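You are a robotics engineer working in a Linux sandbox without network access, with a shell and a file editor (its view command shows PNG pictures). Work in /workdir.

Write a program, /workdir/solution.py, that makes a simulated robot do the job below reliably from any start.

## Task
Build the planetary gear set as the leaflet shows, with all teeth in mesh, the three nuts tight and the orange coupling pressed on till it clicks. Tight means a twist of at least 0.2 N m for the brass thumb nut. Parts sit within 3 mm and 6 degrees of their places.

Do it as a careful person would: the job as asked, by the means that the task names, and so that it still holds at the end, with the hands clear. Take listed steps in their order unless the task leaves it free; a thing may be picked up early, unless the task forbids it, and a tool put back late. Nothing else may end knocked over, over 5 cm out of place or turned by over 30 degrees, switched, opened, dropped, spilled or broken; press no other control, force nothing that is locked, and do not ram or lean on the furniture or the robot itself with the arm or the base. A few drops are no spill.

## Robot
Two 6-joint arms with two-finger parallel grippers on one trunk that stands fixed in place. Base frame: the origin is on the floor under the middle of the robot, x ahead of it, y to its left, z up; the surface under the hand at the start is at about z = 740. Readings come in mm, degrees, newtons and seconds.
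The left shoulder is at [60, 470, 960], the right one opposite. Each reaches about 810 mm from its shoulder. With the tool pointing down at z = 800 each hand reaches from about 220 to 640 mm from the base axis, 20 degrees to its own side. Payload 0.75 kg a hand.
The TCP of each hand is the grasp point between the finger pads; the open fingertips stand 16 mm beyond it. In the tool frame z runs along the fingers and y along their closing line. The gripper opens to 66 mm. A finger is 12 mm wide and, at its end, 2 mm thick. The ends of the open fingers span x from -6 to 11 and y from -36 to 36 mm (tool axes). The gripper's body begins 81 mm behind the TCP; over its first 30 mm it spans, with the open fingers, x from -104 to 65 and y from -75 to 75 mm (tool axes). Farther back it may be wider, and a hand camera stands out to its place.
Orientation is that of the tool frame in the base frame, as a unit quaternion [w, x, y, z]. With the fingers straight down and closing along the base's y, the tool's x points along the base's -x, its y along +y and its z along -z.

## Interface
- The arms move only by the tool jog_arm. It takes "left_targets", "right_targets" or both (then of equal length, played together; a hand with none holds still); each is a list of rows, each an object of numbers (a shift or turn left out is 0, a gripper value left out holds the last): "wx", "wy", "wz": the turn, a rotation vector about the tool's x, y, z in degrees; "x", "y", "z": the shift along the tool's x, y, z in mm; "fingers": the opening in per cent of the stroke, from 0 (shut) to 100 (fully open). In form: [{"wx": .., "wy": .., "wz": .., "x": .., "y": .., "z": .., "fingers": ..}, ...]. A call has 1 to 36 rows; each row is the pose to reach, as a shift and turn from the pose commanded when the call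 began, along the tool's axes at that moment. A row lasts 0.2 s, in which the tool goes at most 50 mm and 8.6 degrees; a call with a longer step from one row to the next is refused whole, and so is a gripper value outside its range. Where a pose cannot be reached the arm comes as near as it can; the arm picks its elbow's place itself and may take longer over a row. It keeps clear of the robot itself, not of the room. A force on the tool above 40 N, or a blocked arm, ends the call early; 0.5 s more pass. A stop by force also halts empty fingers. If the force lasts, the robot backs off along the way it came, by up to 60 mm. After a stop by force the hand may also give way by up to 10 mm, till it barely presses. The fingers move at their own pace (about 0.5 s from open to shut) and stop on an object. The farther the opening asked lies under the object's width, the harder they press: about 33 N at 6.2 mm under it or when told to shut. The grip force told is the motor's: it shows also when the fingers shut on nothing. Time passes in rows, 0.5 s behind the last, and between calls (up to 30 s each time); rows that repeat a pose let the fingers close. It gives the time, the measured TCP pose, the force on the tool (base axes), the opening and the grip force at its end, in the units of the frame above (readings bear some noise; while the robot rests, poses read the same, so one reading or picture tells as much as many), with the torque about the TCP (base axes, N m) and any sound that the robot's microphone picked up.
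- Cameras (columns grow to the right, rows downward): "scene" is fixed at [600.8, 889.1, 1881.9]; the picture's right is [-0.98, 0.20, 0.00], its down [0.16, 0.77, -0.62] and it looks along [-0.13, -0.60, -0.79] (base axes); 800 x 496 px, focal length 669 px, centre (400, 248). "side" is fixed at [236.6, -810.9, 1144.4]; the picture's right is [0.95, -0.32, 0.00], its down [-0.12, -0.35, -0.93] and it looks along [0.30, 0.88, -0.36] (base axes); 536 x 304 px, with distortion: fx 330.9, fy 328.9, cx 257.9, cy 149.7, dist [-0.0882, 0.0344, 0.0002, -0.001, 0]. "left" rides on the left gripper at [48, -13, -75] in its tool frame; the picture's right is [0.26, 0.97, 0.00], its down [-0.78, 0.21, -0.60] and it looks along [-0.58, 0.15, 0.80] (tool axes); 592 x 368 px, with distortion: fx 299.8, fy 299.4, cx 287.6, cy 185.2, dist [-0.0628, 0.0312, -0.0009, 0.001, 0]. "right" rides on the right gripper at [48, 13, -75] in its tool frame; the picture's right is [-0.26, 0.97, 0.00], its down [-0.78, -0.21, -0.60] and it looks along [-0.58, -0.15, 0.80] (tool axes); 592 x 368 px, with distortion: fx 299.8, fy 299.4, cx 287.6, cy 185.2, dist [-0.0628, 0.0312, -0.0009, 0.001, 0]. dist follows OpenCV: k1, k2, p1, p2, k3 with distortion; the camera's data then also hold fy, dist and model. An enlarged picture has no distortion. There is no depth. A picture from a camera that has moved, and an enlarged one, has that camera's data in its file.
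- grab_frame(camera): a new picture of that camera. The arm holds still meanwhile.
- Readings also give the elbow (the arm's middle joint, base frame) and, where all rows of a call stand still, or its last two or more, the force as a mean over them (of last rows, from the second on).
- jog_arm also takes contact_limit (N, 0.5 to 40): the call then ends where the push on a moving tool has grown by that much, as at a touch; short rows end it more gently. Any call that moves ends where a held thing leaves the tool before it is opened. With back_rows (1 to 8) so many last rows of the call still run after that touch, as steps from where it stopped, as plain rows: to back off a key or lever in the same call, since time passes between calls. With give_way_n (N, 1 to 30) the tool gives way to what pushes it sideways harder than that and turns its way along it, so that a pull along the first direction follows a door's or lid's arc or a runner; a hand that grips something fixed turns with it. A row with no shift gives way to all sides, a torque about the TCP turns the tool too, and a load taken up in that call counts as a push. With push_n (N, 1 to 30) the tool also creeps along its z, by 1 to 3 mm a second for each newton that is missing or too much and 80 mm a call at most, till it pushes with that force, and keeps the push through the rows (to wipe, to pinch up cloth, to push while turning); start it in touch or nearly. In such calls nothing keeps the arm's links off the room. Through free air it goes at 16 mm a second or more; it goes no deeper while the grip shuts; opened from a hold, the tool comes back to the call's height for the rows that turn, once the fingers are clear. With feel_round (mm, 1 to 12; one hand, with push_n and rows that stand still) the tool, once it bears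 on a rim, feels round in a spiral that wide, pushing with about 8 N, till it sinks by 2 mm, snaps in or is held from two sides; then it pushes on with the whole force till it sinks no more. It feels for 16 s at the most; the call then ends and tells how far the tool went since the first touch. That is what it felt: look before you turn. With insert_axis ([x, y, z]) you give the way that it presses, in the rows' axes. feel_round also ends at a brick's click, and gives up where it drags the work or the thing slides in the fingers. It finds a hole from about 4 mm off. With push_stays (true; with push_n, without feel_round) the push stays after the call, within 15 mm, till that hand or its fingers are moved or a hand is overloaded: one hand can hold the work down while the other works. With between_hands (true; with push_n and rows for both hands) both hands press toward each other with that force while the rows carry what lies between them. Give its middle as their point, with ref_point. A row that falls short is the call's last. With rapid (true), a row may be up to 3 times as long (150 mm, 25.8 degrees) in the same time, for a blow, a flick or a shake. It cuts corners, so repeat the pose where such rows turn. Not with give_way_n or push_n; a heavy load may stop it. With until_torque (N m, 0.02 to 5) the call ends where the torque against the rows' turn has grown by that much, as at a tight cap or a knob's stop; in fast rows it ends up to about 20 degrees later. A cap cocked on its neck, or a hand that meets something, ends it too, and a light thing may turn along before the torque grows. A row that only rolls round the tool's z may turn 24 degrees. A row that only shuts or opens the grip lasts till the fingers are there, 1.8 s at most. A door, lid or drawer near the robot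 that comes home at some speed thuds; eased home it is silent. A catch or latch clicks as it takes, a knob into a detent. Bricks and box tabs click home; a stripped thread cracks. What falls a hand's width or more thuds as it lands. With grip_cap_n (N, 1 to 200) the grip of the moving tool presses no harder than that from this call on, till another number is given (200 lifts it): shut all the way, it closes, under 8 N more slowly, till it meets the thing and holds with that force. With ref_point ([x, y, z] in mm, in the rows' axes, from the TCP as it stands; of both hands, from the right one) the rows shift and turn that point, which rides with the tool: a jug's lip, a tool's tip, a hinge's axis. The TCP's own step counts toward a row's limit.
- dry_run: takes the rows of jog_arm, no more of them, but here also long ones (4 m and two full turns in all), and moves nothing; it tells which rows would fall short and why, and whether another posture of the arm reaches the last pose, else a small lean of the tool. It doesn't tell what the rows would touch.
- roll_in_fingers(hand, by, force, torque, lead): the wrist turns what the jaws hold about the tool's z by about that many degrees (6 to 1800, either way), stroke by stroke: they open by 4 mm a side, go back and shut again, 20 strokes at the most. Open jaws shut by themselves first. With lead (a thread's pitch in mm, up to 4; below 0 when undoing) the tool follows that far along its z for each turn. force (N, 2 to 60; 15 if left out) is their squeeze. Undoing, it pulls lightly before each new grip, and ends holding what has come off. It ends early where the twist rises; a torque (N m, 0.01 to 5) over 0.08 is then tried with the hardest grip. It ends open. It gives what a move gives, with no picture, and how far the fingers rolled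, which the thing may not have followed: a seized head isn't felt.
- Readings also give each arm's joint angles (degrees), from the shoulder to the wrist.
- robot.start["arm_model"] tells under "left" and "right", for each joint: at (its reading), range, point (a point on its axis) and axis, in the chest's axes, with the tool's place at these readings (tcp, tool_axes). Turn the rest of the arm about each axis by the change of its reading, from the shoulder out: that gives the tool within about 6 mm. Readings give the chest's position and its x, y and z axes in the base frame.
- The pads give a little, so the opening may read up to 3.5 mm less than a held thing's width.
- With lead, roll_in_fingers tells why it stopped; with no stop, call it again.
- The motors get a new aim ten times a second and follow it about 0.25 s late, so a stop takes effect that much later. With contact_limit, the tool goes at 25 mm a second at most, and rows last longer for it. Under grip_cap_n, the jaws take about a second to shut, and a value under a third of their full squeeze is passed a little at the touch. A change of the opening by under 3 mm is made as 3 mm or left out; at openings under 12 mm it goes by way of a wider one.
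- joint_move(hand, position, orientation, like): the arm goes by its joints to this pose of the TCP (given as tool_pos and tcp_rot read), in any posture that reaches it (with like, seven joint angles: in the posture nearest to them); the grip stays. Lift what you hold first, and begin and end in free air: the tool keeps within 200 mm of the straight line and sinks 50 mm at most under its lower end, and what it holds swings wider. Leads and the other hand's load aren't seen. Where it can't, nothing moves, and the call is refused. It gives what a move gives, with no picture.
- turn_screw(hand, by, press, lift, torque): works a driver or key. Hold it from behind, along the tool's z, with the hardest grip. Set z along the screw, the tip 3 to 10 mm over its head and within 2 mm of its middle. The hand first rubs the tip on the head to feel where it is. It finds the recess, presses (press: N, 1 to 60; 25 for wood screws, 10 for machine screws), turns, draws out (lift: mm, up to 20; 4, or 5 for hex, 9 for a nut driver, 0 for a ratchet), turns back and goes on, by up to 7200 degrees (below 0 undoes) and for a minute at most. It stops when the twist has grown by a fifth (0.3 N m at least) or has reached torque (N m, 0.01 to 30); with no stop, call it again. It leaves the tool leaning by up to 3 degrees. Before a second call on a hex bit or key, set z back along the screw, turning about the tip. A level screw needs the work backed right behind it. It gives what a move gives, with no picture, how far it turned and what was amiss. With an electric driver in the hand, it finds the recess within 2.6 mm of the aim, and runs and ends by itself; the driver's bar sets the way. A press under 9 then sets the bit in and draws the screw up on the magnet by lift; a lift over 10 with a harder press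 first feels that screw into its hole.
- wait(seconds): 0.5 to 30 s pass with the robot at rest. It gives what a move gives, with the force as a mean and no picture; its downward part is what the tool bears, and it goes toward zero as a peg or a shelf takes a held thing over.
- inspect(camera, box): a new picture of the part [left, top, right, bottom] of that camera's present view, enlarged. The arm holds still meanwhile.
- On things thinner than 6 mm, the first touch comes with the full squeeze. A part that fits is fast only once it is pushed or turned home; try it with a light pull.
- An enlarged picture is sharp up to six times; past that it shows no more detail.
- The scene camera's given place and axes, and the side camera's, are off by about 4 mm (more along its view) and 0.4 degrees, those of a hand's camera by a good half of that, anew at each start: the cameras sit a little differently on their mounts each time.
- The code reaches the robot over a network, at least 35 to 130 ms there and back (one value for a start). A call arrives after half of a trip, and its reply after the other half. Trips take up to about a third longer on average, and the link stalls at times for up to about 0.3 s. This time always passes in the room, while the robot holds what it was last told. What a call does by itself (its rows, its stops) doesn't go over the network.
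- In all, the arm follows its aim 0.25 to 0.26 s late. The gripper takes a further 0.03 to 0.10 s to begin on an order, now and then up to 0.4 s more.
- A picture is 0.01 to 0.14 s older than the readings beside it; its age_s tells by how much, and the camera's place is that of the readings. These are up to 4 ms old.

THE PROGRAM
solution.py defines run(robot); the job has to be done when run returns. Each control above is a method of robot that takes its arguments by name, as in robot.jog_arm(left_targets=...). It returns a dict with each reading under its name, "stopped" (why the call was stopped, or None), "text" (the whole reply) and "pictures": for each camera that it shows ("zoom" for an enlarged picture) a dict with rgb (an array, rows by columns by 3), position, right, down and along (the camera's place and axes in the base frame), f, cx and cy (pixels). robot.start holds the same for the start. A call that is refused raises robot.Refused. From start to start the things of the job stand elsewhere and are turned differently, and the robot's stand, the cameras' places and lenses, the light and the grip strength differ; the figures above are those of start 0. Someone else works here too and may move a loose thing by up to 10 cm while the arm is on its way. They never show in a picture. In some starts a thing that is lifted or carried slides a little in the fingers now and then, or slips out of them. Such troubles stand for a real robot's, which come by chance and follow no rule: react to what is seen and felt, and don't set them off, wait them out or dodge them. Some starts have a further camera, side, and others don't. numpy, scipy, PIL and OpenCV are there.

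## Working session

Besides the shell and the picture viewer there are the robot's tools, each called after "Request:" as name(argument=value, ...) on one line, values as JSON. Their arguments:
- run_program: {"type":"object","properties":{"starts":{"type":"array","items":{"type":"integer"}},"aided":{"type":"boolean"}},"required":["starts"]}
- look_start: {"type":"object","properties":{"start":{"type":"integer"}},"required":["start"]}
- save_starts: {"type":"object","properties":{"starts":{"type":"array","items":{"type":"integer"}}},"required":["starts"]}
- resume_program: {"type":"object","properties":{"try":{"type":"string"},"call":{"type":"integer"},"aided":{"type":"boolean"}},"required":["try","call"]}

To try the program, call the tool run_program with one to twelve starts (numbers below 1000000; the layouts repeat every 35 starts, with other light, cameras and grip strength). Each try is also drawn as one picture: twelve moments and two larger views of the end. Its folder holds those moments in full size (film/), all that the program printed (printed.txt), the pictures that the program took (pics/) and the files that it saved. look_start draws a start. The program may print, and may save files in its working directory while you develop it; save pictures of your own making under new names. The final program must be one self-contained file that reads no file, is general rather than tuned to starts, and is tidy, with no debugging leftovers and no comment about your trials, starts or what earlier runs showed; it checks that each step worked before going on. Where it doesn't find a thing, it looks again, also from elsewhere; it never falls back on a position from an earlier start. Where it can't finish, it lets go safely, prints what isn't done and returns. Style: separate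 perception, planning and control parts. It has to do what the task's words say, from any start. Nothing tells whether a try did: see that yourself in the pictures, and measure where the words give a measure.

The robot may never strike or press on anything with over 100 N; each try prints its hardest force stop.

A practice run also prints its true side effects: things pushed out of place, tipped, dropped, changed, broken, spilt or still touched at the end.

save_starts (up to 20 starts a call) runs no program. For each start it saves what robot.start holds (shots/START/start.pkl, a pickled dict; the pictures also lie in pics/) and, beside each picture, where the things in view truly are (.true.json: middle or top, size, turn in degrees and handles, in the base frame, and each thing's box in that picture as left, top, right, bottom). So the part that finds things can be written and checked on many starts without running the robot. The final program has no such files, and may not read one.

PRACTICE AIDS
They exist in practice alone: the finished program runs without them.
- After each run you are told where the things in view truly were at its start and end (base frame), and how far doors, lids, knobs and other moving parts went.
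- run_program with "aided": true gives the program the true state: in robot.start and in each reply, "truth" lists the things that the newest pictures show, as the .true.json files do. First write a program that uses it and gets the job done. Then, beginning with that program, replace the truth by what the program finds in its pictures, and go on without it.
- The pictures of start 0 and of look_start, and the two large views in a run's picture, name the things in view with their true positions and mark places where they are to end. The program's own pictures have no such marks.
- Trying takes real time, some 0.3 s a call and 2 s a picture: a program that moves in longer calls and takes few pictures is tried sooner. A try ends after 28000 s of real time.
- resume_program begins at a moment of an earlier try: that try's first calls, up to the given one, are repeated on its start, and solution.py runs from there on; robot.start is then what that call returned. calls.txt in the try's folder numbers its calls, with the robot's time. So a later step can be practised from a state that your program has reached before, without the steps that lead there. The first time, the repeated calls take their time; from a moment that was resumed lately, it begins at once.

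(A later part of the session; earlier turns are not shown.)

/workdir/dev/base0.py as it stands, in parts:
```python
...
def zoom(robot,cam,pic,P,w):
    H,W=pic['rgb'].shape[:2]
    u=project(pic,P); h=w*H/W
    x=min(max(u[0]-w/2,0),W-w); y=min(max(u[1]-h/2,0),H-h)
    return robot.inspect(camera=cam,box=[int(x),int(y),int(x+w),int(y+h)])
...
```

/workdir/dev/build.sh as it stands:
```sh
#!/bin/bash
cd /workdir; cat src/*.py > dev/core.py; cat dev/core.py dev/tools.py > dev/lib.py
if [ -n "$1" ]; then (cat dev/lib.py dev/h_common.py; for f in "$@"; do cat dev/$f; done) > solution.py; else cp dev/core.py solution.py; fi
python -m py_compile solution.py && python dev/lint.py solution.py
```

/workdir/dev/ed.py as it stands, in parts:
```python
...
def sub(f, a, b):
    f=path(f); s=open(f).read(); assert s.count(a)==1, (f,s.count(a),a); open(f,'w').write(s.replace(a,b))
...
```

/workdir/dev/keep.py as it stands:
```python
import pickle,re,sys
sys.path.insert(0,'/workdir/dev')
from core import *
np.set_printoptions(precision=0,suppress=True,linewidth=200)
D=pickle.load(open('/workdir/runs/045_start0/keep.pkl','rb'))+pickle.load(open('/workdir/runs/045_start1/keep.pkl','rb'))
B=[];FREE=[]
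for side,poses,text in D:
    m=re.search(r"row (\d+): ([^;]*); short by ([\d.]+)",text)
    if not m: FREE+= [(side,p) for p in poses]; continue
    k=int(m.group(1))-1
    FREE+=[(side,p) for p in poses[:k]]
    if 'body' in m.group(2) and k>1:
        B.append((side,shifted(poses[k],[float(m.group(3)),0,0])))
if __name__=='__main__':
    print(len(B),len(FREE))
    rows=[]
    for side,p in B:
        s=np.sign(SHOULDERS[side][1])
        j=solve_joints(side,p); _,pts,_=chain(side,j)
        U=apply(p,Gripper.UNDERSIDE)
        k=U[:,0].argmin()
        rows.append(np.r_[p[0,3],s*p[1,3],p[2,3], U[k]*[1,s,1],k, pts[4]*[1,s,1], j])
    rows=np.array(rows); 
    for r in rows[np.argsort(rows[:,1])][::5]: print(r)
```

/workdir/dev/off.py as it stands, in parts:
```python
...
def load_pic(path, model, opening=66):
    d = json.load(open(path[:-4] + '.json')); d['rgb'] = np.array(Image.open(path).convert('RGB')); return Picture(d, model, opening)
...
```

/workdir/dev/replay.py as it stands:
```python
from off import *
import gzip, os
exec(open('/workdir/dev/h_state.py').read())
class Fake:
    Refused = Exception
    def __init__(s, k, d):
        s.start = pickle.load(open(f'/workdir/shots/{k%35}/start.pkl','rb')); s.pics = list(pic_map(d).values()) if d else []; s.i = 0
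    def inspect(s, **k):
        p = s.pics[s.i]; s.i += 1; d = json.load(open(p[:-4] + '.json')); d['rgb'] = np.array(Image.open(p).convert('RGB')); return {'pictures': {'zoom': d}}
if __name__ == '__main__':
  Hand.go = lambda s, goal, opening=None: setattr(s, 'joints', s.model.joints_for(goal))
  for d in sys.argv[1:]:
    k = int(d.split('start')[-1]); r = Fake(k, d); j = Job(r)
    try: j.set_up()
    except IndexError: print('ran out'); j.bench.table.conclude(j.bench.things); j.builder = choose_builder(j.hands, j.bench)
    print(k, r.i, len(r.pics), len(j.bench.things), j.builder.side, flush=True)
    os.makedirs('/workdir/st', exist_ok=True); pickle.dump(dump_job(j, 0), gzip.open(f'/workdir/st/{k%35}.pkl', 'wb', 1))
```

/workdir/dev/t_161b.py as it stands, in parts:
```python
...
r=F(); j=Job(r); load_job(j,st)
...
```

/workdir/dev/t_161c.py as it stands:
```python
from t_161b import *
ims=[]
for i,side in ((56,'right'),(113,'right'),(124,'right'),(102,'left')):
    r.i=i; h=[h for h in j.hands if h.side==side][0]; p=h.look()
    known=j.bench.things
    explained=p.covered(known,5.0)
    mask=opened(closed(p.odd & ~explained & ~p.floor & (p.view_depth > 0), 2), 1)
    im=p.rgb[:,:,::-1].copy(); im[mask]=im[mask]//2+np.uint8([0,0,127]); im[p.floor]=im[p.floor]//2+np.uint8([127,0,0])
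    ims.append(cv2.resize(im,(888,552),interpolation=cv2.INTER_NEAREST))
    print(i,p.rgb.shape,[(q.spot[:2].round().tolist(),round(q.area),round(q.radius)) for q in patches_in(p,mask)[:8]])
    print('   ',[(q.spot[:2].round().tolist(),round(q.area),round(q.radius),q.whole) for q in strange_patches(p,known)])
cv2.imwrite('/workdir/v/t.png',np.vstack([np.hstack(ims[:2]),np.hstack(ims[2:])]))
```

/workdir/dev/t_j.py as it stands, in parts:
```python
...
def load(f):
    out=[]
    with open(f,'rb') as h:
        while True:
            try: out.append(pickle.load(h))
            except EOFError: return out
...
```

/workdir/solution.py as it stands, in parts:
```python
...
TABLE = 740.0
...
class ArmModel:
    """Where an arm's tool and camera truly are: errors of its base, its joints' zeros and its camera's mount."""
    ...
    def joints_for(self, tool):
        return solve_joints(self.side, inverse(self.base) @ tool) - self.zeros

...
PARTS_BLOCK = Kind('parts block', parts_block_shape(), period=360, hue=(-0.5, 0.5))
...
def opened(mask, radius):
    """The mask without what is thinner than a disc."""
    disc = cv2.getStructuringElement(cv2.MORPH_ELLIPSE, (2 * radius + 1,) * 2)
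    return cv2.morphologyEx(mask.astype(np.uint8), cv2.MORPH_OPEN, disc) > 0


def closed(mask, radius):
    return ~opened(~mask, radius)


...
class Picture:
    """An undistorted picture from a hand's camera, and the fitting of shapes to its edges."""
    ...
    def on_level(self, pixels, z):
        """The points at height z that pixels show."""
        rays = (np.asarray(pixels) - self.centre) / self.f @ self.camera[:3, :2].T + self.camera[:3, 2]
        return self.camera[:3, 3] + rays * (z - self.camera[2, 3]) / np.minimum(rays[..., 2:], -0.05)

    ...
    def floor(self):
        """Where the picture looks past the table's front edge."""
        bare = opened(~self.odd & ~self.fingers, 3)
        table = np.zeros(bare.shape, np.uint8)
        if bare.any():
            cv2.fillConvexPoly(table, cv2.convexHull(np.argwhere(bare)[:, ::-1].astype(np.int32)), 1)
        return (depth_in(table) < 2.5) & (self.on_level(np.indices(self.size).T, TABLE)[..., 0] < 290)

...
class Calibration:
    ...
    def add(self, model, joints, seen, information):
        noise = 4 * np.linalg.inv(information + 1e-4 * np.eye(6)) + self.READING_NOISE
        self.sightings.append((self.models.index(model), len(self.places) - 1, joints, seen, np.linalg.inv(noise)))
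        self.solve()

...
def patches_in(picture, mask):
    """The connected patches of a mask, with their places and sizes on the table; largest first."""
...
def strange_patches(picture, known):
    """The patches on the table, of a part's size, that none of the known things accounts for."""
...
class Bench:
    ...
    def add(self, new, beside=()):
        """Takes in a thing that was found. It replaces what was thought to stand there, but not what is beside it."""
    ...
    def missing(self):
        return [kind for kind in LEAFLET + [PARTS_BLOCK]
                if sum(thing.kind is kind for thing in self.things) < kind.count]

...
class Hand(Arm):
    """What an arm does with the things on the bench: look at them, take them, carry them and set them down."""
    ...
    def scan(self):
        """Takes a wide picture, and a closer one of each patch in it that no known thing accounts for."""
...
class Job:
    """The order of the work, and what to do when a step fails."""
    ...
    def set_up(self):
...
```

```bash
cd /workdir; sed -n 1,104p src/e_fit.py; grep -n "\.floor" src/*.py; cat dev/t_161b.py; cat dev/off.py; cat dev/ed.py
```

```text
# ======================================================================== perception

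Fit = collections.namedtuple('Fit', 'pose score count information')
Patch = collections.namedtuple('Patch', 'area spot radius mask whole')
WOOD = np.float32([0.15, -0.26])                    # a hue: the logarithms of red and of blue over green


def opened(mask, radius):
    """The mask without what is thinner than a disc."""
    disc = cv2.getStructuringElement(cv2.MORPH_ELLIPSE, (2 * radius + 1,) * 2)
    return cv2.morphologyEx(mask.astype(np.uint8), cv2.MORPH_OPEN, disc) > 0


def closed(mask, radius):
    return ~opened(~mask, radius)


def depth_in(mask):
    return cv2.distanceTransform(mask.astype(np.uint8), cv2.DIST_L2, 3)


def looseness(spread, frame=np.eye(4), pivot=None):
    """Covariance of a twist in frame, for these spreads of shift and turn in the pivot's frame."""
    change = np.eye(6) if pivot is None else twists_from(frame, pivot)
    return change @ np.diag(np.square(spread)) @ change.T


class Picture:
    """An undistorted picture from a hand's camera, and the fitting of shapes to its edges."""

    def __init__(self, data, model, opening):
        self.rgb, self.model, self.gripper = data['rgb'], model, Gripper(opening)
        self.f, self.centre = float(data['f']), np.array([data['cx'] - 0.5, data['cy'] - 0.5])
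        self.size = np.array(self.rgb.shape[1::-1])
        axes = Rotation.from_matrix(np.array([data['right'], data['down'], data['along']], float).T).as_matrix()
        self.joints = solve_joints(model.side, pose(axes, data['position']) @ inverse(MOUNTS[model.side]))
        self.camera = model.tool(self.joints) @ model.mount
        self.tone = cv2.GaussianBlur(np.log(self.rgb.astype(np.float32) + 20), (0, 0), 0.9)
        self._directions = {}

    @property
    def tool(self):
        return self.camera @ inverse(self.model.mount)

    def pixels(self, points, camera=None):
        points = apply(inverse(self.camera if camera is None else camera), points)
        return points[..., :2] / np.maximum(points[..., 2:], 1.0) * self.f + self.centre

    def on_level(self, pixels, z):
        """The points at height z that pixels show."""
        rays = (np.asarray(pixels) - self.centre) / self.f @ self.camera[:3, :2].T + self.camera[:3, 2]
        return self.camera[:3, 3] + rays * (z - self.camera[2, 3]) / np.minimum(rays[..., 2:], -0.05)

    def scale(self, point):
        """Pixels to the millimetre at a point."""
        return self.f / max(apply(inverse(self.camera), point)[2], 20.0)

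    def hull_of(self, points):
        return cv2.convexHull(np.clip(self.pixels(points), -3e4, 3e4).astype(np.int32))

    def inside(self, pixels):
        return ((pixels > 2) & (pixels < self.size - 3)).all(-1)

    def fingers(self):
        """Where the fingers cover the picture."""
        mask = np.zeros(self.rgb.shape[:2], np.uint8)
        for side in (1, -1):
            corners = (Gripper.FINGER.corners + [0, self.gripper.opening / 2, 0]) * [1, side, 1]
            cv2.fillConvexPoly(mask, self.hull_of(apply(self.tool, corners)), 1)
        return cv2.dilate(mask, np.ones((int(self.f / 40), int(self.f / 40)), np.uint8)) > 0

    def directions(self, shrink):
        """Doubled edge direction at each pixel of the shrunk picture; its length tells how clear the edge is."""
        if shrink not in self._directions:
            tone = cv2.resize(self.tone, None, fx=1 / shrink, fy=1 / shrink, interpolation=cv2.INTER_AREA)
            self._directions[shrink] = edge_directions(tone)
        return self._directions[shrink]

    def hue(self):
        """The hue of each pixel, counted from the table's."""
        hue = self.tone[..., [0, 2]] - self.tone[..., 1:2]
        wood = (np.abs(hue - WOOD).max(2) < 0.13) & (self.tone[..., 1] > 4.3)
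        return hue - (np.median(hue[wood], axis=0) if wood.mean() > 0.05 else WOOD)

    def odd(self):
        """Where the picture shows something other than bare table: another hue, or a sharp edge."""
        slope = np.mean(cv2.Sobel(self.tone, -1, 1, 0, scale=0.125) ** 2
                        + cv2.Sobel(self.tone, -1, 0, 1, scale=0.125) ** 2, axis=2)
        return (np.linalg.norm(self.hue, axis=2) > 0.17) | (slope > 0.055 ** 2)

    def floor(self):
        """Where the picture looks past the table's front edge."""
        bare = opened(~self.odd & ~self.fingers, 3)
        table = np.zeros(bare.shape, np.uint8)
        if bare.any():
            cv2.fillConvexPoly(table, cv2.convexHull(np.argwhere(bare)[:, ::-1].astype(np.int32)), 1)
        return (depth_in(table) < 2.5) & (self.on_level(np.indices(self.size).T, TABLE)[..., 0] < 290)

src/g_find.py:32:    mask = opened(closed(picture.odd & ~explained & ~picture.floor & (picture.view_depth > 0), 2), 1)
src/g_find.py:39:        free = (~picture.odd | explained | picture.floor)[rim].mean()
src/g_find.py:110:        round_it &= ~wide.floor & (wide.view_depth > 0)
src/h_bench.py:213:            flat = upright([*start[:2, 3], self.floor_under(start[:3, 3])], yaw_of(start))
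from replay import *
import glob
st,wides=pickle.load(open('/tmp/j161.pkl','rb'))
class F(Fake):
    def __init__(s):
        s.start=pickle.load(open('/workdir/shots/161/start.pkl','rb'))
        s.pics=sorted(glob.glob('/workdir/runs/058_start161/pics/*zoom.png'),key=lambda f:int(f.split('/')[-1].split('_')[0])); s.i=0
r=F(); j=Job(r); load_job(j,st)
if __name__=='__main__':
  spot=np.array([225,-190,748.]); ims=[]
  for i,side in wides:
    r.i=i; h=[h for h in j.hands if h.side==side][0]; p=h.look()
    px=p.pixels(spot)
    if p.inside(px) and (spot-p.camera[:3,3])@p.camera[:3,2]>50:
        im=p.rgb[:,:,::-1].copy(); cv2.circle(im,tuple(int(v) for v in px),6,(0,0,255),1); cv2.putText(im,r.pics[i].split('/')[-1][:3]+' %d'%i,(4,20),0,0.6,(0,0,255),2); ims.append(cv2.resize(im,(592,368)))
  print(len(ims)); ims=ims[:9]; ims+=[ims[0]*0]*(-len(ims)%3)
  cv2.imwrite('/workdir/v/t.png',np.vstack([np.hstack(ims[i:i+3]) for i in range(0,len(ims),3)]))
import sys, json, pickle, glob
sys.path.insert(0,'/workdir/dev')
from lib import *
from PIL import Image
def load_pic(path, model, opening=66):
    d = json.load(open(path[:-4] + '.json')); d['rgb'] = np.array(Image.open(path).convert('RGB')); return Picture(d, model, opening)
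def load_state(path):
    st = pickle.load(open(path, 'rb')); K = {k.name: k for k in LEAFLET + [HOUSING]}
    models = {s: ArmModel(s) for s in ('left', 'right')}
    for m, e in zip(models.values(), st['errors']): m.adopt(e)
    b = Bench(list(models.values())); b.calibration.places, b.calibration.sightings = st['places'], st['sightings']
    for d in st['things']:
        t = Thing(None, None); t.__dict__.update(d); t.kind = K[d['kind']]; b.things.append(t)
    b.housing = b.things[0]; return models, b, st
def rectify(pic, frame, z, half=60, res=8):
    g = np.arange(-half, half, 1 / res); X, Y = np.meshgrid(g, -g)
    P = apply(frame, np.dstack([X, Y, X * 0 + z])); return cv2.remap(pic.rgb[:, :, ::-1], pic.pixels(P).astype(np.float32), None, cv2.INTER_CUBIC)
def pic_map(d):
    calls = [int(l.split()[0]) for l in open(d + '/calls.txt') if l.split()[-1] == 'inspect']
    return dict(zip(calls, sorted(glob.glob(d + '/pics/*zoom.png'), key=lambda p: int(p.split('/')[-1].split('_')[0]))))
def path(f): return '/workdir/'+f if '.' in f else f'/workdir/src/{f}.py'
def sub(f, a, b):
    f=path(f); s=open(f).read(); assert s.count(a)==1, (f,s.count(a),a); open(f,'w').write(s.replace(a,b))
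def cut(f, a, b, new):
    f=path(f); s=open(f).read(); i=s.index(a); j=s.index(b,i+1) if b else len(s); open(f,'w').write(s[:i]+new+s[j:])
```

```bash
cd /workdir/dev; OMP_NUM_THREADS=1 python t_161c.py; nproc; ls ../runs | tail -40
```

```text
56 (373, 592, 3) [([701.0, 21.0], 27581, 152), ([700.0, -377.0], 13422, 100), ([309.0, -536.0], 13271, 142), ([205.0, -127.0], 2867, 235), ([407.0, -614.0], 822, 63), ([195.0, -399.0], 104, 14), ([196.0, -434.0], 81, 11), ([195.0, -418.0], 17, 4)]
    [([701.0, 21.0], 27581, 192, np.False_), ([700.0, -377.0], 13422, 140, np.False_), ([309.0, -536.0], 13271, 182, np.False_)]
113 (373, 592, 3) [([704.0, 20.0], 28071, 152), ([298.0, -211.0], 16453, 385), ([701.0, -379.0], 13981, 101), ([405.0, -614.0], 815, 64)]
    [([704.0, 20.0], 28071, 192, np.False_), ([701.0, -379.0], 13981, 141, np.False_)]
124 (373, 592, 3) [([174.0, -190.0], 5403, 65), ([196.0, 144.0], 239, 26)]
    [([174.0, -190.0], 5403, 105, np.False_)]
102 (373, 592, 3) [([186.0, 98.0], 13649, 262), ([682.0, 276.0], 7776, 80), ([654.0, -103.0], 756, 31), ([533.0, 293.0], 356, 46), ([356.0, 359.0], 172, 15)]
    [([686.0, 277.0], 7728, 118, np.False_), ([356.0, 359.0], 172, 15, np.True_)]
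2
053_start141
053_start145
054_start125
055_start126
055_start127
055_start128
055_start130
055_start131
055_start132
055_start133
055_start135
055_start136
055_start138
055_start139
055_start140
056_start138
057_start142
057_start143
057_start144
057_start146
057_start147
057_start148
057_start149
057_start150
057_start151
057_start152
057_start153
057_start154
058_start155
058_start156
058_start157
058_start158
058_start159
058_start160
058_start161
058_start162
058_start163
058_start164
058_start165
058_start166
```

View /workdir/v/t.png

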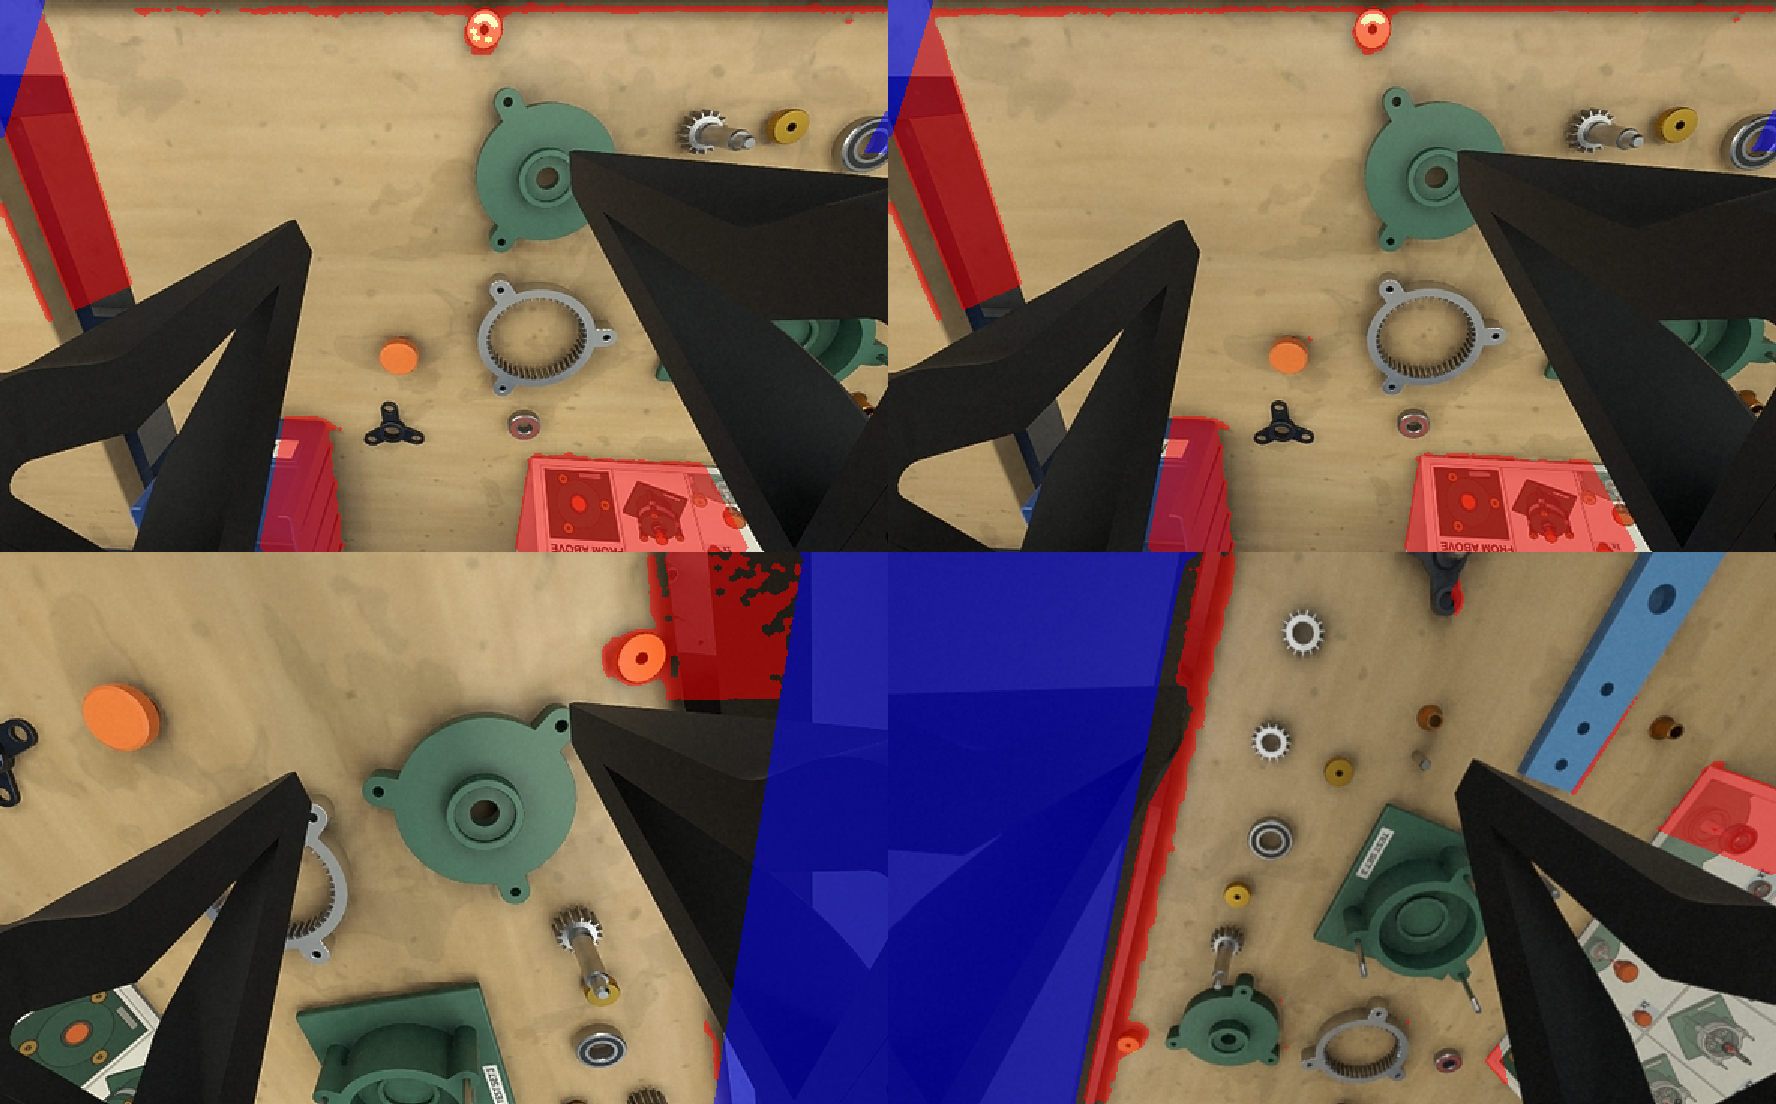

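```bash
cd /workdir; sed -n 1,22p src/g_find.py; sed -n 85,150p src/g_find.py; grep -n "def scan" -A48 src/*.py | cut -d- -f3- | head -120; grep -n "def set_up" -A60 src/*.py | cut -d- -f3- | head -150
```

```text
FAR_REACHES = (7, 5, 4, 3, 2, 1.5, 1, 0.5, 0.3)


def in_work_area(points):
    reach = np.min([np.linalg.norm((points - shoulder)[..., :2], axis=-1) for shoulder in SHOULDERS.values()], axis=0)
    return (points[..., 0] > 170) & (reach < 790) & (np.abs(points[..., 1]) < 680)


def patches_in(picture, mask):
    """The connected patches of a mask, with their places and sizes on the table; largest first."""
    count, labels, stats, _ = cv2.connectedComponentsWithStats(mask.astype(np.uint8))
    found = []
    for label, (left, top, width, height, area) in enumerate(stats[1:count], 1):
        spot = picture.on_level((left + width / 2, top + height / 2), TABLE + 10)
        scale = picture.scale(spot)
        if area >= 12 and in_work_area(spot):
            found.append(Patch(area / scale ** 2, spot, math.hypot(width, height) / scale / 2, labels == label, True))
    return sorted(found, key=lambda patch: -patch.area)


    return [kind for kind in kinds
            if 0.2 * kind.radius ** 2 < patch.area < 14 * kind.radius * (kind.radius + kind.height)]


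def identify(bench, wide, close, patch, kinds):
    """The largest kind of thing whose shape and hue fit a patch of the wide picture in the closer picture."""
    best, found = 0.0, None
    fallen = [kind for kind in kinds
              if (kind.rests or kind in FLAT) and kind in bench.fallen and kind in bench.missing()]
    for kind, toppled in [(kind, False) for kind in kinds] + [(kind, True) for kind in fallen]:
        spot = close.on_level(close.pixels(patch.spot), TABLE + (10 if toppled else kind.height / 2))
        reach = min(max(0.6 * patch.radius, 0.8 * kind.radius - 0.5 * patch.radius) + 6, 90)
        if toppled and kind in FLAT:
            fit = fit_leaning(close, kind, bench.housing, spot, reach, (8,))
        elif toppled:
            fit = bench.fit_toppled(close, kind, kind.rests, spot, reach, range(0, 360, 8))
        else:
            fit = bench.fit_standing(close, kind, upright([*spot[:2], TABLE]), reach, range(0, kind.period or 1, 4))
        thing = Thing(kind, fit.pose)
        hue = np.median(close.sample(close.hue, apply(fit.pose, kind.shape.faces)), axis=0)
        score = fit.score - max(0.0, np.linalg.norm(hue - kind.hue) - 0.2)
        if score < 0.47 or fit.count < 0.5 * len(kind.shape.points) or score ** 3 * fit.count * kind.radius < best:
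            continue
        body, near = wide.covered([thing], 0.0), wide.covered([thing], 4.0)
        round_it = wide.covered([thing], 12.0) & ~near & ~wide.covered(bench.things, 3.0)
        round_it &= ~wide.floor & (wide.view_depth > 0)
        stands_alone = wide.odd[round_it].sum() <= 0.6 * round_it.sum()
        stands_out = wide.odd[body].mean() > (0.2 if fit.score > 0.65 else 0.45)       # steel mirrors the table
        if near[patch.mask].mean() > 0.3 and stands_out and stands_alone:
            best, found = score ** 3 * fit.count * kind.radius, thing
    return found


class TableMap:
    """Where the table is bare, where it has been searched, and what stands behind the parts."""

    CELL = 5.0
    AXES = np.arange(150, 880, CELL), np.arange(-720, 740, CELL), TABLE
    CELLS = np.stack(np.meshgrid(*AXES, indexing='ij'), -1)[:, :, 0]
    SIZE = CELLS.shape[:2]
    WORK_AREA = in_work_area(CELLS) & (CELLS[..., 0] > 215) & (CELLS[..., 0] < 780) & (np.abs(CELLS[..., 1] - 30) < 620)

    def __init__(self):
        self.votes, self.room, self.clutter = np.zeros(self.SIZE, int), np.zeros(self.SIZE), np.zeros((0, 3))
        self.seen = np.zeros(self.SIZE, bool)
        self.search_anew()

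    def search_anew(self):
        self.looks, self.searched = np.zeros(self.SIZE, int), np.zeros(self.SIZE, bool)
        self.dismissed = []                         # the patches that turned out to be no part

    def was_dismissed(self, patch):
        return sum(np.linalg.norm(patch.spot - old.spot) < 8 + 0.3 * old.radius and patch.area < 2 * old.area
                   and old.area < 2 * patch.area for old in self.dismissed) > 1

    def would_search(self, picture, camera):
        """The cells that a picture like this one shows well from another place of the camera."""
        distance = np.linalg.norm(self.CELLS - camera[:3, 3], axis=2)
        return ((picture.sample(picture.view_depth, self.CELLS, camera) * distance / picture.f > 28)
                & (distance < 1.6 * (camera[2, 3] - TABLE)))

    def note(self, picture, known):
        shown = self.would_search(picture, picture.camera)
        unhidden = picture.sample((picture.view_depth > 0) & ~picture.covered(known, 4.0), self.CELLS)
        self.looks += shown
        self.searched |= shown & unhidden
src/k_hand.py:68:    def scan(self):
        """Takes a wide picture, and a closer one of each patch in it that no known thing accounts for."""
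        bench, wide, tried, found = self.bench, self.look(), [], []

        def worth_a_look(patch):
            return (likely_kinds(patch, bench.missing()) and not bench.table.was_dismissed(patch)
                    and all(np.linalg.norm(patch.spot - old.spot) > 6 or patch.area < 0.7 * old.area for old in tried))

        while patch := next(filter(worth_a_look, strange_patches(wide, bench.things)), None):
            tried.append(patch)
            close = self.look(ball(patch.spot, patch.radius + 22), 0.0)
            if thing := identify(bench, wide, close, patch, likely_kinds(patch, bench.missing())):
                bench.add(thing, found)
                found.append(thing)
            else:
                bench.table.dismissed.append(patch)
        bench.table.note(wide, bench.things)

    def hover(self, thing, grasp):
        """Goes over a thing with open fingers; gives a picture of it."""
        rise = max(45.0, 25 + min(thing.kind.height, 71) - thing.kind.grip[1])
        obstacles = np.vstack([self.bench.obstacles(), self.bench.table.clutter])
        self.travel(hover_pose(self.model, grasp_pose(thing.kind, thing.pose, *grasp[1:]), rise, obstacles), STROKE)
        return self.look(np.vstack([thing.bounds, ball(thing.position, 30)]), 0.15)

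    def close_on(self, thing, grasp):
        """Comes down round a thing from over it and grips it."""
        kind, tool = thing.kind, grasp_pose(thing.kind, thing.pose, *grasp[1:])
        opening = min(STROKE, kind.grip[0] + 12)
        over = shifted(tool, UP * max(13 + min(kind.height, 71) - kind.grip[1], self.tool[2, 3] - tool[2, 3] - 25))
        stopped = self.follow(between(self.tool, within_reach(self.model, over), 8), opening=opening)
        stopped = stopped or self.glide(tool, 8)
        for least in (1.6, 2.5, 3.0):
            if not stopped and least < np.linalg.norm((self.tool - tool)[:3, 3]) < 8:
                stopped = self.follow([tool] * 2)
        if not stopped and np.linalg.norm((self.tool - tool)[:3, 3]) < 4:
            self.hold, self.idle_sag = inverse(self.tool) @ thing.pose, self.extra_sag
            self.grip(0)
            if -4.2 < self.width - kind.grip[0] < (9 if thing.toppled else 2.8):
                if not grasp.side:
                    self.hold[1, 3] -= apply(self.hold, [0, 0, kind.grip[1]])[1]
                return
            self.grip(opening)
        self.rise(45)
        raise Mishap(f'the fingers missed the {kind.name}')

    def measure_loose(self, picture, thing):
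        """Makes sure that a part still stands where it did."""
        fit = self.bench.see_loose(picture, thing)
src/l_job.py:77:    def set_up(self):
        for hand in self.hands:
            hand.park()
        for hand in self.hands:
            self.calibrate(hand)
            self.survey(hand, 380, 1)
        self.bench.table.conclude(self.bench.things)
        for hand in self.hands[::-1]:
            if self.bench.missing():
                self.survey(hand, 330, 2, self.bench.missing())
        for kind in self.bench.missing():
            self.search(kind)
        self.bench.table.conclude(self.bench.things)
        self.builder = choose_builder(self.hands, self.bench)
        return True

    def search_holes(self):
        """Looks whether a pin stands in the parts block; it hardly shows there, as it mirrors the block's colour."""
        bench = self.bench
        for (floor, _), swing in itertools.product(bench.holes()[::-1], (0, 30)):
            hand = min(self.hands, key=lambda hand: reach_of(hand.side, floor))
            if PIN in bench.missing() and hand.view(floor, 260, 0, swing):
                fit = bench.fit_standing(hand.look(ball(floor + UP * 16, 35)), PIN, upright(floor), 10, (0,))
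                if fit.score > 0.55 and fit.count > 40 and fit.pose[2, 3] > TABLE + 2:
                    bench.add(Thing(PIN, fit.pose))

    def search_housing(self, kind):
        """Looks whether a flat part lies on the housing or leans against it."""
        bench, middle = self.bench, self.bench.housing.position + UP * 50
        for swing in (0, 30):
            if kind in bench.missing() and self.builder.view(middle, 300, -6, swing):
                picture = self.builder.look(ball(middle, 170), 0.0)
                fit = fit_leaning(picture, kind, bench.housing, middle, 140, (8, 35, 60, 90))
                if fit.score > 0.6 and fit.count > 0.5 * len(kind.shape.points) and fit.pose[2, 3] > TABLE + 3:
                    bench.add(Thing(kind, fit.pose))

    def search(self, kind):
        """Looks for a part: first round where one was lost, then over the whole table."""
        bench = self.bench
        bench.table.search_anew()
        for thing in [thing for thing in bench.lost if thing.kind is kind]:
            bench.lost.remove(thing)
            for distance, swing in ((330, 0), (300, 40), (300, -40)):
                hand = min(self.hands, key=lambda hand: reach_of(hand.side, thing.position) - 60 * (not hand.parked))
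                if kind in bench.missing() and hand.view(np.array([*thing.position[:2], TABLE]), distance, -6, swing):
                    hand.scan()
        if kind is PIN:
            self.search_holes()
        if kind in FLAT and kind in bench.fallen and self.builder:
            self.search_housing(kind)
        for distance in (380, 270):
            bench.table.search_anew()
            for hand in sorted(self.hands, key=lambda hand: hand.parked):
                if kind in bench.missing():
                    self.survey(hand, distance, 2, [kind])

    def find_housing_again(self, hand):
        bench = self.bench
        for swing in (25, -25):
            hand.view(bench.housing.position + UP * 50, 260, 0, swing)
            picture = hand.look(bench.housing.bounds, 0.15)
```

```bash
cd /workdir/dev; cat > e.py <<'EOF'
from ed import *
sub('e_fit', """        bare = opened(~self.odd & ~self.fingers, 3)
        table = np.zeros(bare.shape, np.uint8)
        if bare.any():
            cv2.fillConvexPoly(""", """        bare, light = opened(~self.odd & ~self.fingers, 3), self.tone[..., 1]
        table = np.zeros(bare.shape, np.uint8)
        if bare.any():
            bare &= light > np.percentile(light[bare], 70) - 0.7            # the dark frame has the table's hue
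            cv2.fillConvexPoly(""")
EOF
python e.py; cp ../solution.py /tmp/keep.py; ./build.sh; cp /tmp/solution_058.py ../solution.py; OMP_NUM_THREADS=1 python t_161c.py
```

```text
56 (373, 592, 3) [([701.0, 21.0], 27581, 152), ([700.0, -377.0], 13422, 100), ([309.0, -536.0], 13271, 142), ([205.0, -152.0], 2624, 211), ([407.0, -614.0], 822, 63), ([195.0, -399.0], 104, 14), ([196.0, -434.0], 81, 11), ([195.0, -418.0], 17, 4)]
    [([701.0, 21.0], 27581, 192, np.False_), ([700.0, -377.0], 13422, 140, np.False_), ([309.0, -536.0], 13271, 182, np.False_)]
113 (373, 592, 3) [([704.0, 20.0], 28071, 152), ([298.0, -211.0], 16448, 385), ([701.0, -379.0], 13981, 101), ([405.0, -614.0], 815, 64)]
    [([704.0, 20.0], 28071, 192, np.False_), ([701.0, -379.0], 13981, 141, np.False_)]
124 (373, 592, 3) [([210.0, -186.0], 790, 22), ([199.0, 116.0], 25, 5)]
    [([210.0, -186.0], 790, 22, np.True_)]
102 (373, 592, 3) [([187.0, 64.0], 8689, 241), ([682.0, 276.0], 7776, 80), ([654.0, -103.0], 756, 31), ([533.0, 293.0], 356, 46), ([356.0, 359.0], 172, 15), ([196.0, 304.0], 25, 6)]
    [([686.0, 277.0], 7728, 118, np.False_), ([356.0, 359.0], 172, 15, np.True_)]
```

View /workdir/v/t.png

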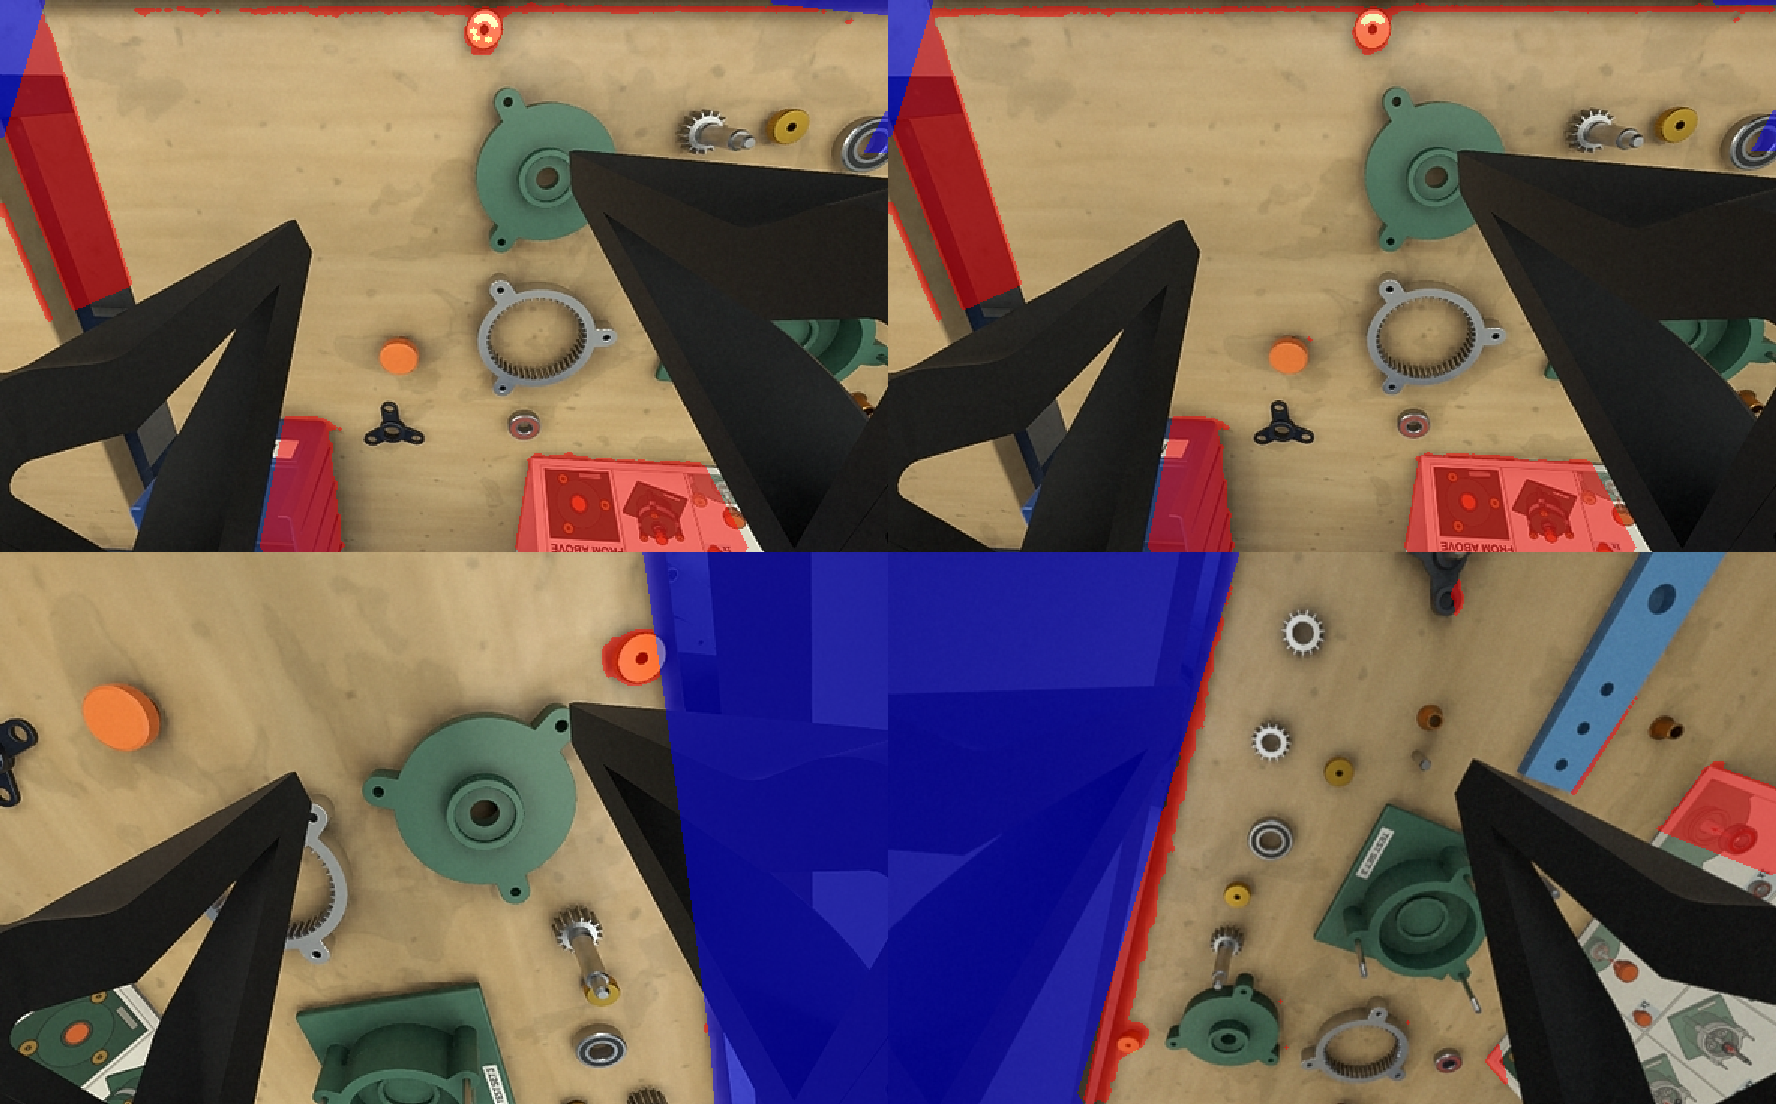

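```bash
cd /workdir/dev; cat > e.py <<'EOF'
from ed import *
sub('g_find', """    found = []
    for patch in patches_in(picture, bulk) + patches_in(picture, mask & ~bulk):
""", """    patches, found = patches_in(picture, bulk) + patches_in(picture, mask & ~bulk), []
    for strip in [patch for patch in patches if patch.radius >= 160]:       # a part may touch the table's front edge
        patches += [patch for patch in patches_in(picture, opened(strip.mask, 4)) if patch.spot[0] < 260]
    for patch in patches:
""")
EOF
python e.py; ./build.sh; cp /tmp/solution_058.py ../solution.py; OMP_NUM_THREADS=1 python t_161c.py
cat > t_reg.py <<'EOF'
# old against new patch lists on wide pictures of earlier runs, with the things that the run's own survey finds
import sys, importlib.util
from replay import *
spec=importlib.util.spec_from_file_location('old','/tmp/solution_058.py'); old=importlib.util.module_from_spec(spec); spec.loader.exec_module(old)
import functools
Hand.go = lambda s, goal, opening=None: setattr(s, 'joints', s.model.joints_for(goal))
g=Hand.scan.__globals__; new_sp=g['strange_patches']; new_floor=Picture.floor.func; old_floor=old.Picture.floor.func
class F(Fake):
    def __init__(s,k,d):
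        s.start=pickle.load(open(f'/workdir/shots/{k}/start.pkl','rb'))
        s.pics=sorted(glob.glob(d+'/pics/*zoom.png'),key=lambda f:int(f.split('/')[-1].split('_')[0])); s.i=0
old.PARTS_BLOCK=PARTS_BLOCK
seen=set()
def sp(p,known):
    p.__dict__['floor']=new_floor(p); a=new_sp(p,known); fa=p.floor
    p.__dict__['floor']=old_floor(p); b=old.strange_patches(p,known)
    near=lambda q,l:any(np.linalg.norm(q.spot-w.spot)<5 and 0.6<q.area/w.area<1.7 for w in l)
    for tag,l,m in (('+',a,b),('-',b,a)):
        for q in l:
            key=(id(p),tag,tuple(q.spot[:2].round()))
            if not near(q,m) and key not in seen:
                seen.add(key); print('  ',tag,r.i,q.spot[:2].round(),round(q.area),round(q.radius),q.whole,flush=True)
    if (id(p),) not in seen:
        seen.add((id(p),)); keep.append(p)
        X=p.on_level(np.indices(p.size).T,TABLE)[...,0]; d=fa&~p.floor&(p.view_depth>3)
        if d.any() and np.percentile(X[d],99)>215: print('   floor grows to x',r.i,round(np.percentile(X[d],99)),d.sum())
    return b
g['strange_patches']=sp
for d in sys.argv[1:]:
    k=int(d.split('start')[-1]); r=F(k,d); j=Job(r); keep=[]; seen.clear(); print(k,flush=True)
    try: j.set_up()
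    except IndexError: print('ran out')
    print(k,r.i,len(j.bench.things),[x.name for x in j.bench.missing()],flush=True)
EOF
ls ../shots | tr '\n' ' '
```

```text
56 (373, 592, 3) [([701.0, 21.0], 27581, 152), ([700.0, -377.0], 13422, 100), ([309.0, -536.0], 13271, 142), ([205.0, -152.0], 2624, 211), ([407.0, -614.0], 822, 63), ([195.0, -399.0], 104, 14), ([196.0, -434.0], 81, 11), ([195.0, -418.0], 17, 4)]
    [([701.0, 21.0], 27581, 192, np.False_), ([700.0, -377.0], 13422, 140, np.False_), ([309.0, -536.0], 13271, 182, np.False_), ([218.0, -185.0], 147, 10, np.True_), ([206.0, -184.0], 99, 8, np.True_)]
113 (373, 592, 3) [([704.0, 20.0], 28071, 152), ([298.0, -211.0], 16448, 385), ([701.0, -379.0], 13981, 101), ([405.0, -614.0], 815, 64)]
    [([704.0, 20.0], 28071, 192, np.False_), ([701.0, -379.0], 13981, 141, np.False_), ([212.0, -185.0], 517, 19, np.True_)]
124 (373, 592, 3) [([210.0, -186.0], 790, 22), ([199.0, 116.0], 25, 5)]
    [([210.0, -186.0], 790, 22, np.True_)]
102 (373, 592, 3) [([187.0, 64.0], 8689, 241), ([682.0, 276.0], 7776, 80), ([654.0, -103.0], 756, 31), ([533.0, 293.0], 356, 46), ([356.0, 359.0], 172, 15), ([196.0, 304.0], 25, 6)]
    [([686.0, 277.0], 7728, 118, np.False_), ([356.0, 359.0], 172, 15, np.True_)]
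0 1 10 11 12 13 14 15 16 161 17 18 19 2 20 21 22 23 24 25 26 27 28 29 3 30 31 32 33 34 4 5 6 7 8 9 
```

Request:
save_starts(starts=[155,156,157,158,159,160,162,163,164,165,166])

```text
shots/155: start.pkl, pics/000_scene.true.json, pics/000_right.true.json, pics/000_left.true.json, pics/000_side.true.json
shots/156: start.pkl, pics/000_scene.true.json, pics/000_right.true.json, pics/000_left.true.json, pics/000_side.true.json
shots/157: start.pkl, pics/000_scene.true.json, pics/000_right.true.json, pics/000_left.true.json, pics/000_side.true.json
shots/158: start.pkl, pics/000_scene.true.json, pics/000_right.true.json, pics/000_left.true.json, pics/000_side.true.json
shots/159: start.pkl, pics/000_scene.true.json, pics/000_right.true.json, pics/000_left.true.json, pics/000_side.true.json
shots/160: start.pkl, pics/000_scene.true.json, pics/000_right.true.json, pics/000_left.true.json, pics/000_side.true.json
shots/162: start.pkl, pics/000_scene.true.json, pics/000_right.true.json, pics/000_left.true.json, pics/000_side.true.json
shots/163: start.pkl, pics/000_scene.true.json, pics/000_right.true.json, pics/000_left.true.json, pics/000_side.true.json
shots/164: start.pkl, pics/000_scene.true.json, pics/000_right.true.json, pics/000_left.true.json, pics/000_side.true.json
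shots/165: start.pkl, pics/000_scene.true.json, pics/000_right.true.json, pics/000_left.true.json, pics/000_side.true.json
shots/166: start.pkl, pics/000_scene.true.json, pics/000_right.true.json, pics/000_left.true.json, pics/000_side.true.json
```

```bash
cd /workdir/dev; cat > e.py <<'EOF'
from ed import *
sub('g_find', """        patches += [patch for patch in patches_in(picture, opened(strip.mask, 4)) if patch.spot[0] < 260]
""", """        patches += [patch for patch in patches_in(picture, opened(closed(strip.mask, 4), 4)) if patch.spot[0] < 260]
""")
EOF
python e.py; ./build.sh; cp /tmp/solution_058.py ../solution.py; export OMP_NUM_THREADS=1; python t_161c.py | grep '^    '
(timeout 500 python t_reg.py ../runs/058_start{161,155,156,157,158,159} > /tmp/reg_a.txt 2>&1 &
timeout 500 python t_reg.py ../runs/058_start{160,162,163,164,165,166} > /tmp/reg_b.txt 2>&1; wait); cat /tmp/reg_a.txt /tmp/reg_b.txt
```

```text
    [([701.0, 21.0], 27581, 192, np.False_), ([700.0, -377.0], 13422, 140, np.False_), ([309.0, -536.0], 13271, 182, np.False_), ([205.0, -235.0], 1963, 112, np.False_), ([192.0, -75.0], 1419, 124, np.False_)]
    [([704.0, 20.0], 28071, 192, np.False_), ([701.0, -379.0], 13981, 141, np.False_), ([192.0, -58.0], 1843, 151, np.False_)]
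    [([210.0, -186.0], 790, 22, np.True_)]
    [([686.0, 277.0], 7728, 118, np.False_), ([356.0, 359.0], 172, 15, np.True_)]
161
   + 20 [195. 548.] 137 17 True
   - 20 [186. 572.] 1984 86 False
   - 26 [174. -31.] 5546 178 False
   + 57 [ 205. -235.] 1963 112 False
   + 57 [192. -75.] 1419 124 False
   - 59 [191.  13.] 5856 187 False
   - 62 [178. 275.] 2993 95 False
   - 69 [183. 474.] 3417 158 False
   + 89 [188. 244.] 1506 121 False
   - 89 [186. 250.] 3201 127 False
   + 106 [194. 404.] 1860 197 False
   + 108 [ 293. -551.] 14233 176 False
   - 108 [ 284. -548.] 14897 184 False
   + 114 [192. -58.] 1843 151 False
   - 122 [184.  50.] 1308 90 False
   + 123 [ 250. -547.] 7915 134 False
   - 123 [ 236. -542.] 8508 147 False
   + 125 [ 210. -186.] 790 22 True
   - 125 [ 174. -190.] 5403 105 False
   + 127 [ 206. -185.] 796 23 True
   + 127 [ 191. -402.] 263 46 True
   + 127 [ 191. -331.] 95 20 True
   - 128 [183.   1.] 4304 142 False
   - 128 [ 182. -261.] 1786 85 False
   + 155 [193. 425.] 129 25 True
   + 155 [193. 278.] 107 21 True
   + 155 [193. 380.] 79 16 True
   + 155 [193. 347.] 77 15 True
   + 155 [193. 319.] 54 12 True
   - 156 [185.  21.] 5257 154 False
   - 156 [181. 259.] 1597 80 False
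161 157 22 ['thumb nut']
155
155 56 22 []
156
156 51 22 []
157
157 53 22 []
158
158 52 22 []
159
159 118 22 []
160
   floor grows to x 21 239 19013
160 58 22 []
162
   - 23 [234. 152.] 7520 142 False
   floor grows to x 23 234 6538
   floor grows to x 33 236 9042
162 51 22 []
163
   floor grows to x 8 290 96
163 52 22 []
164
   floor grows to x 20 244 18561
164 52 22 []
165
165 125 21 ['sun gear shaft']
166
166 60 22 []
```

```bash
cd /workdir/dev; cat > e.py <<'EOF'
from ed import *
sub('g_find', "opened(closed(strip.mask, 4), 4))", "opened(strip.mask, 4))")
EOF
python e.py; ./build.sh; cp /tmp/solution_058.py ../solution.py; export OMP_NUM_THREADS=1
cat > t_fl.py <<'EOF'
import sys, importlib.util
from replay import *
spec=importlib.util.spec_from_file_location('old','/tmp/solution_058.py'); old=importlib.util.module_from_spec(spec); spec.loader.exec_module(old)
ims=[]
for k,i in ((160,21),(162,23),(162,33),(164,20),(163,8),(161,127)):
    f=sorted(glob.glob(f'/workdir/runs/058_start{k}/pics/*zoom.png'),key=lambda f:int(f.split('/')[-1].split('_')[0]))[i-1]
    d=json.load(open(f[:-4]+'.json')); side='left' if d['position'][1]>0 else 'right'
    try: p=load_pic(f,ArmModel(side))
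    except Exception as e: print(e); continue
    a=p.floor; b=old.Picture.floor.func(p)
    im=p.rgb[:,:,::-1].copy(); im[a&~b]=im[a&~b]//2+np.uint8([0,0,127]); im[b]=im[b]//2+np.uint8([127,0,0]); ims.append(cv2.resize(im,(592,368)))
ims+=[ims[0]*0]*(-len(ims)%3)
cv2.imwrite('/workdir/v/t.png',np.vstack([np.hstack(ims[i:i+3]) for i in range(0,len(ims),3)]))
EOF
python t_fl.py
```

```text
(no output)
```

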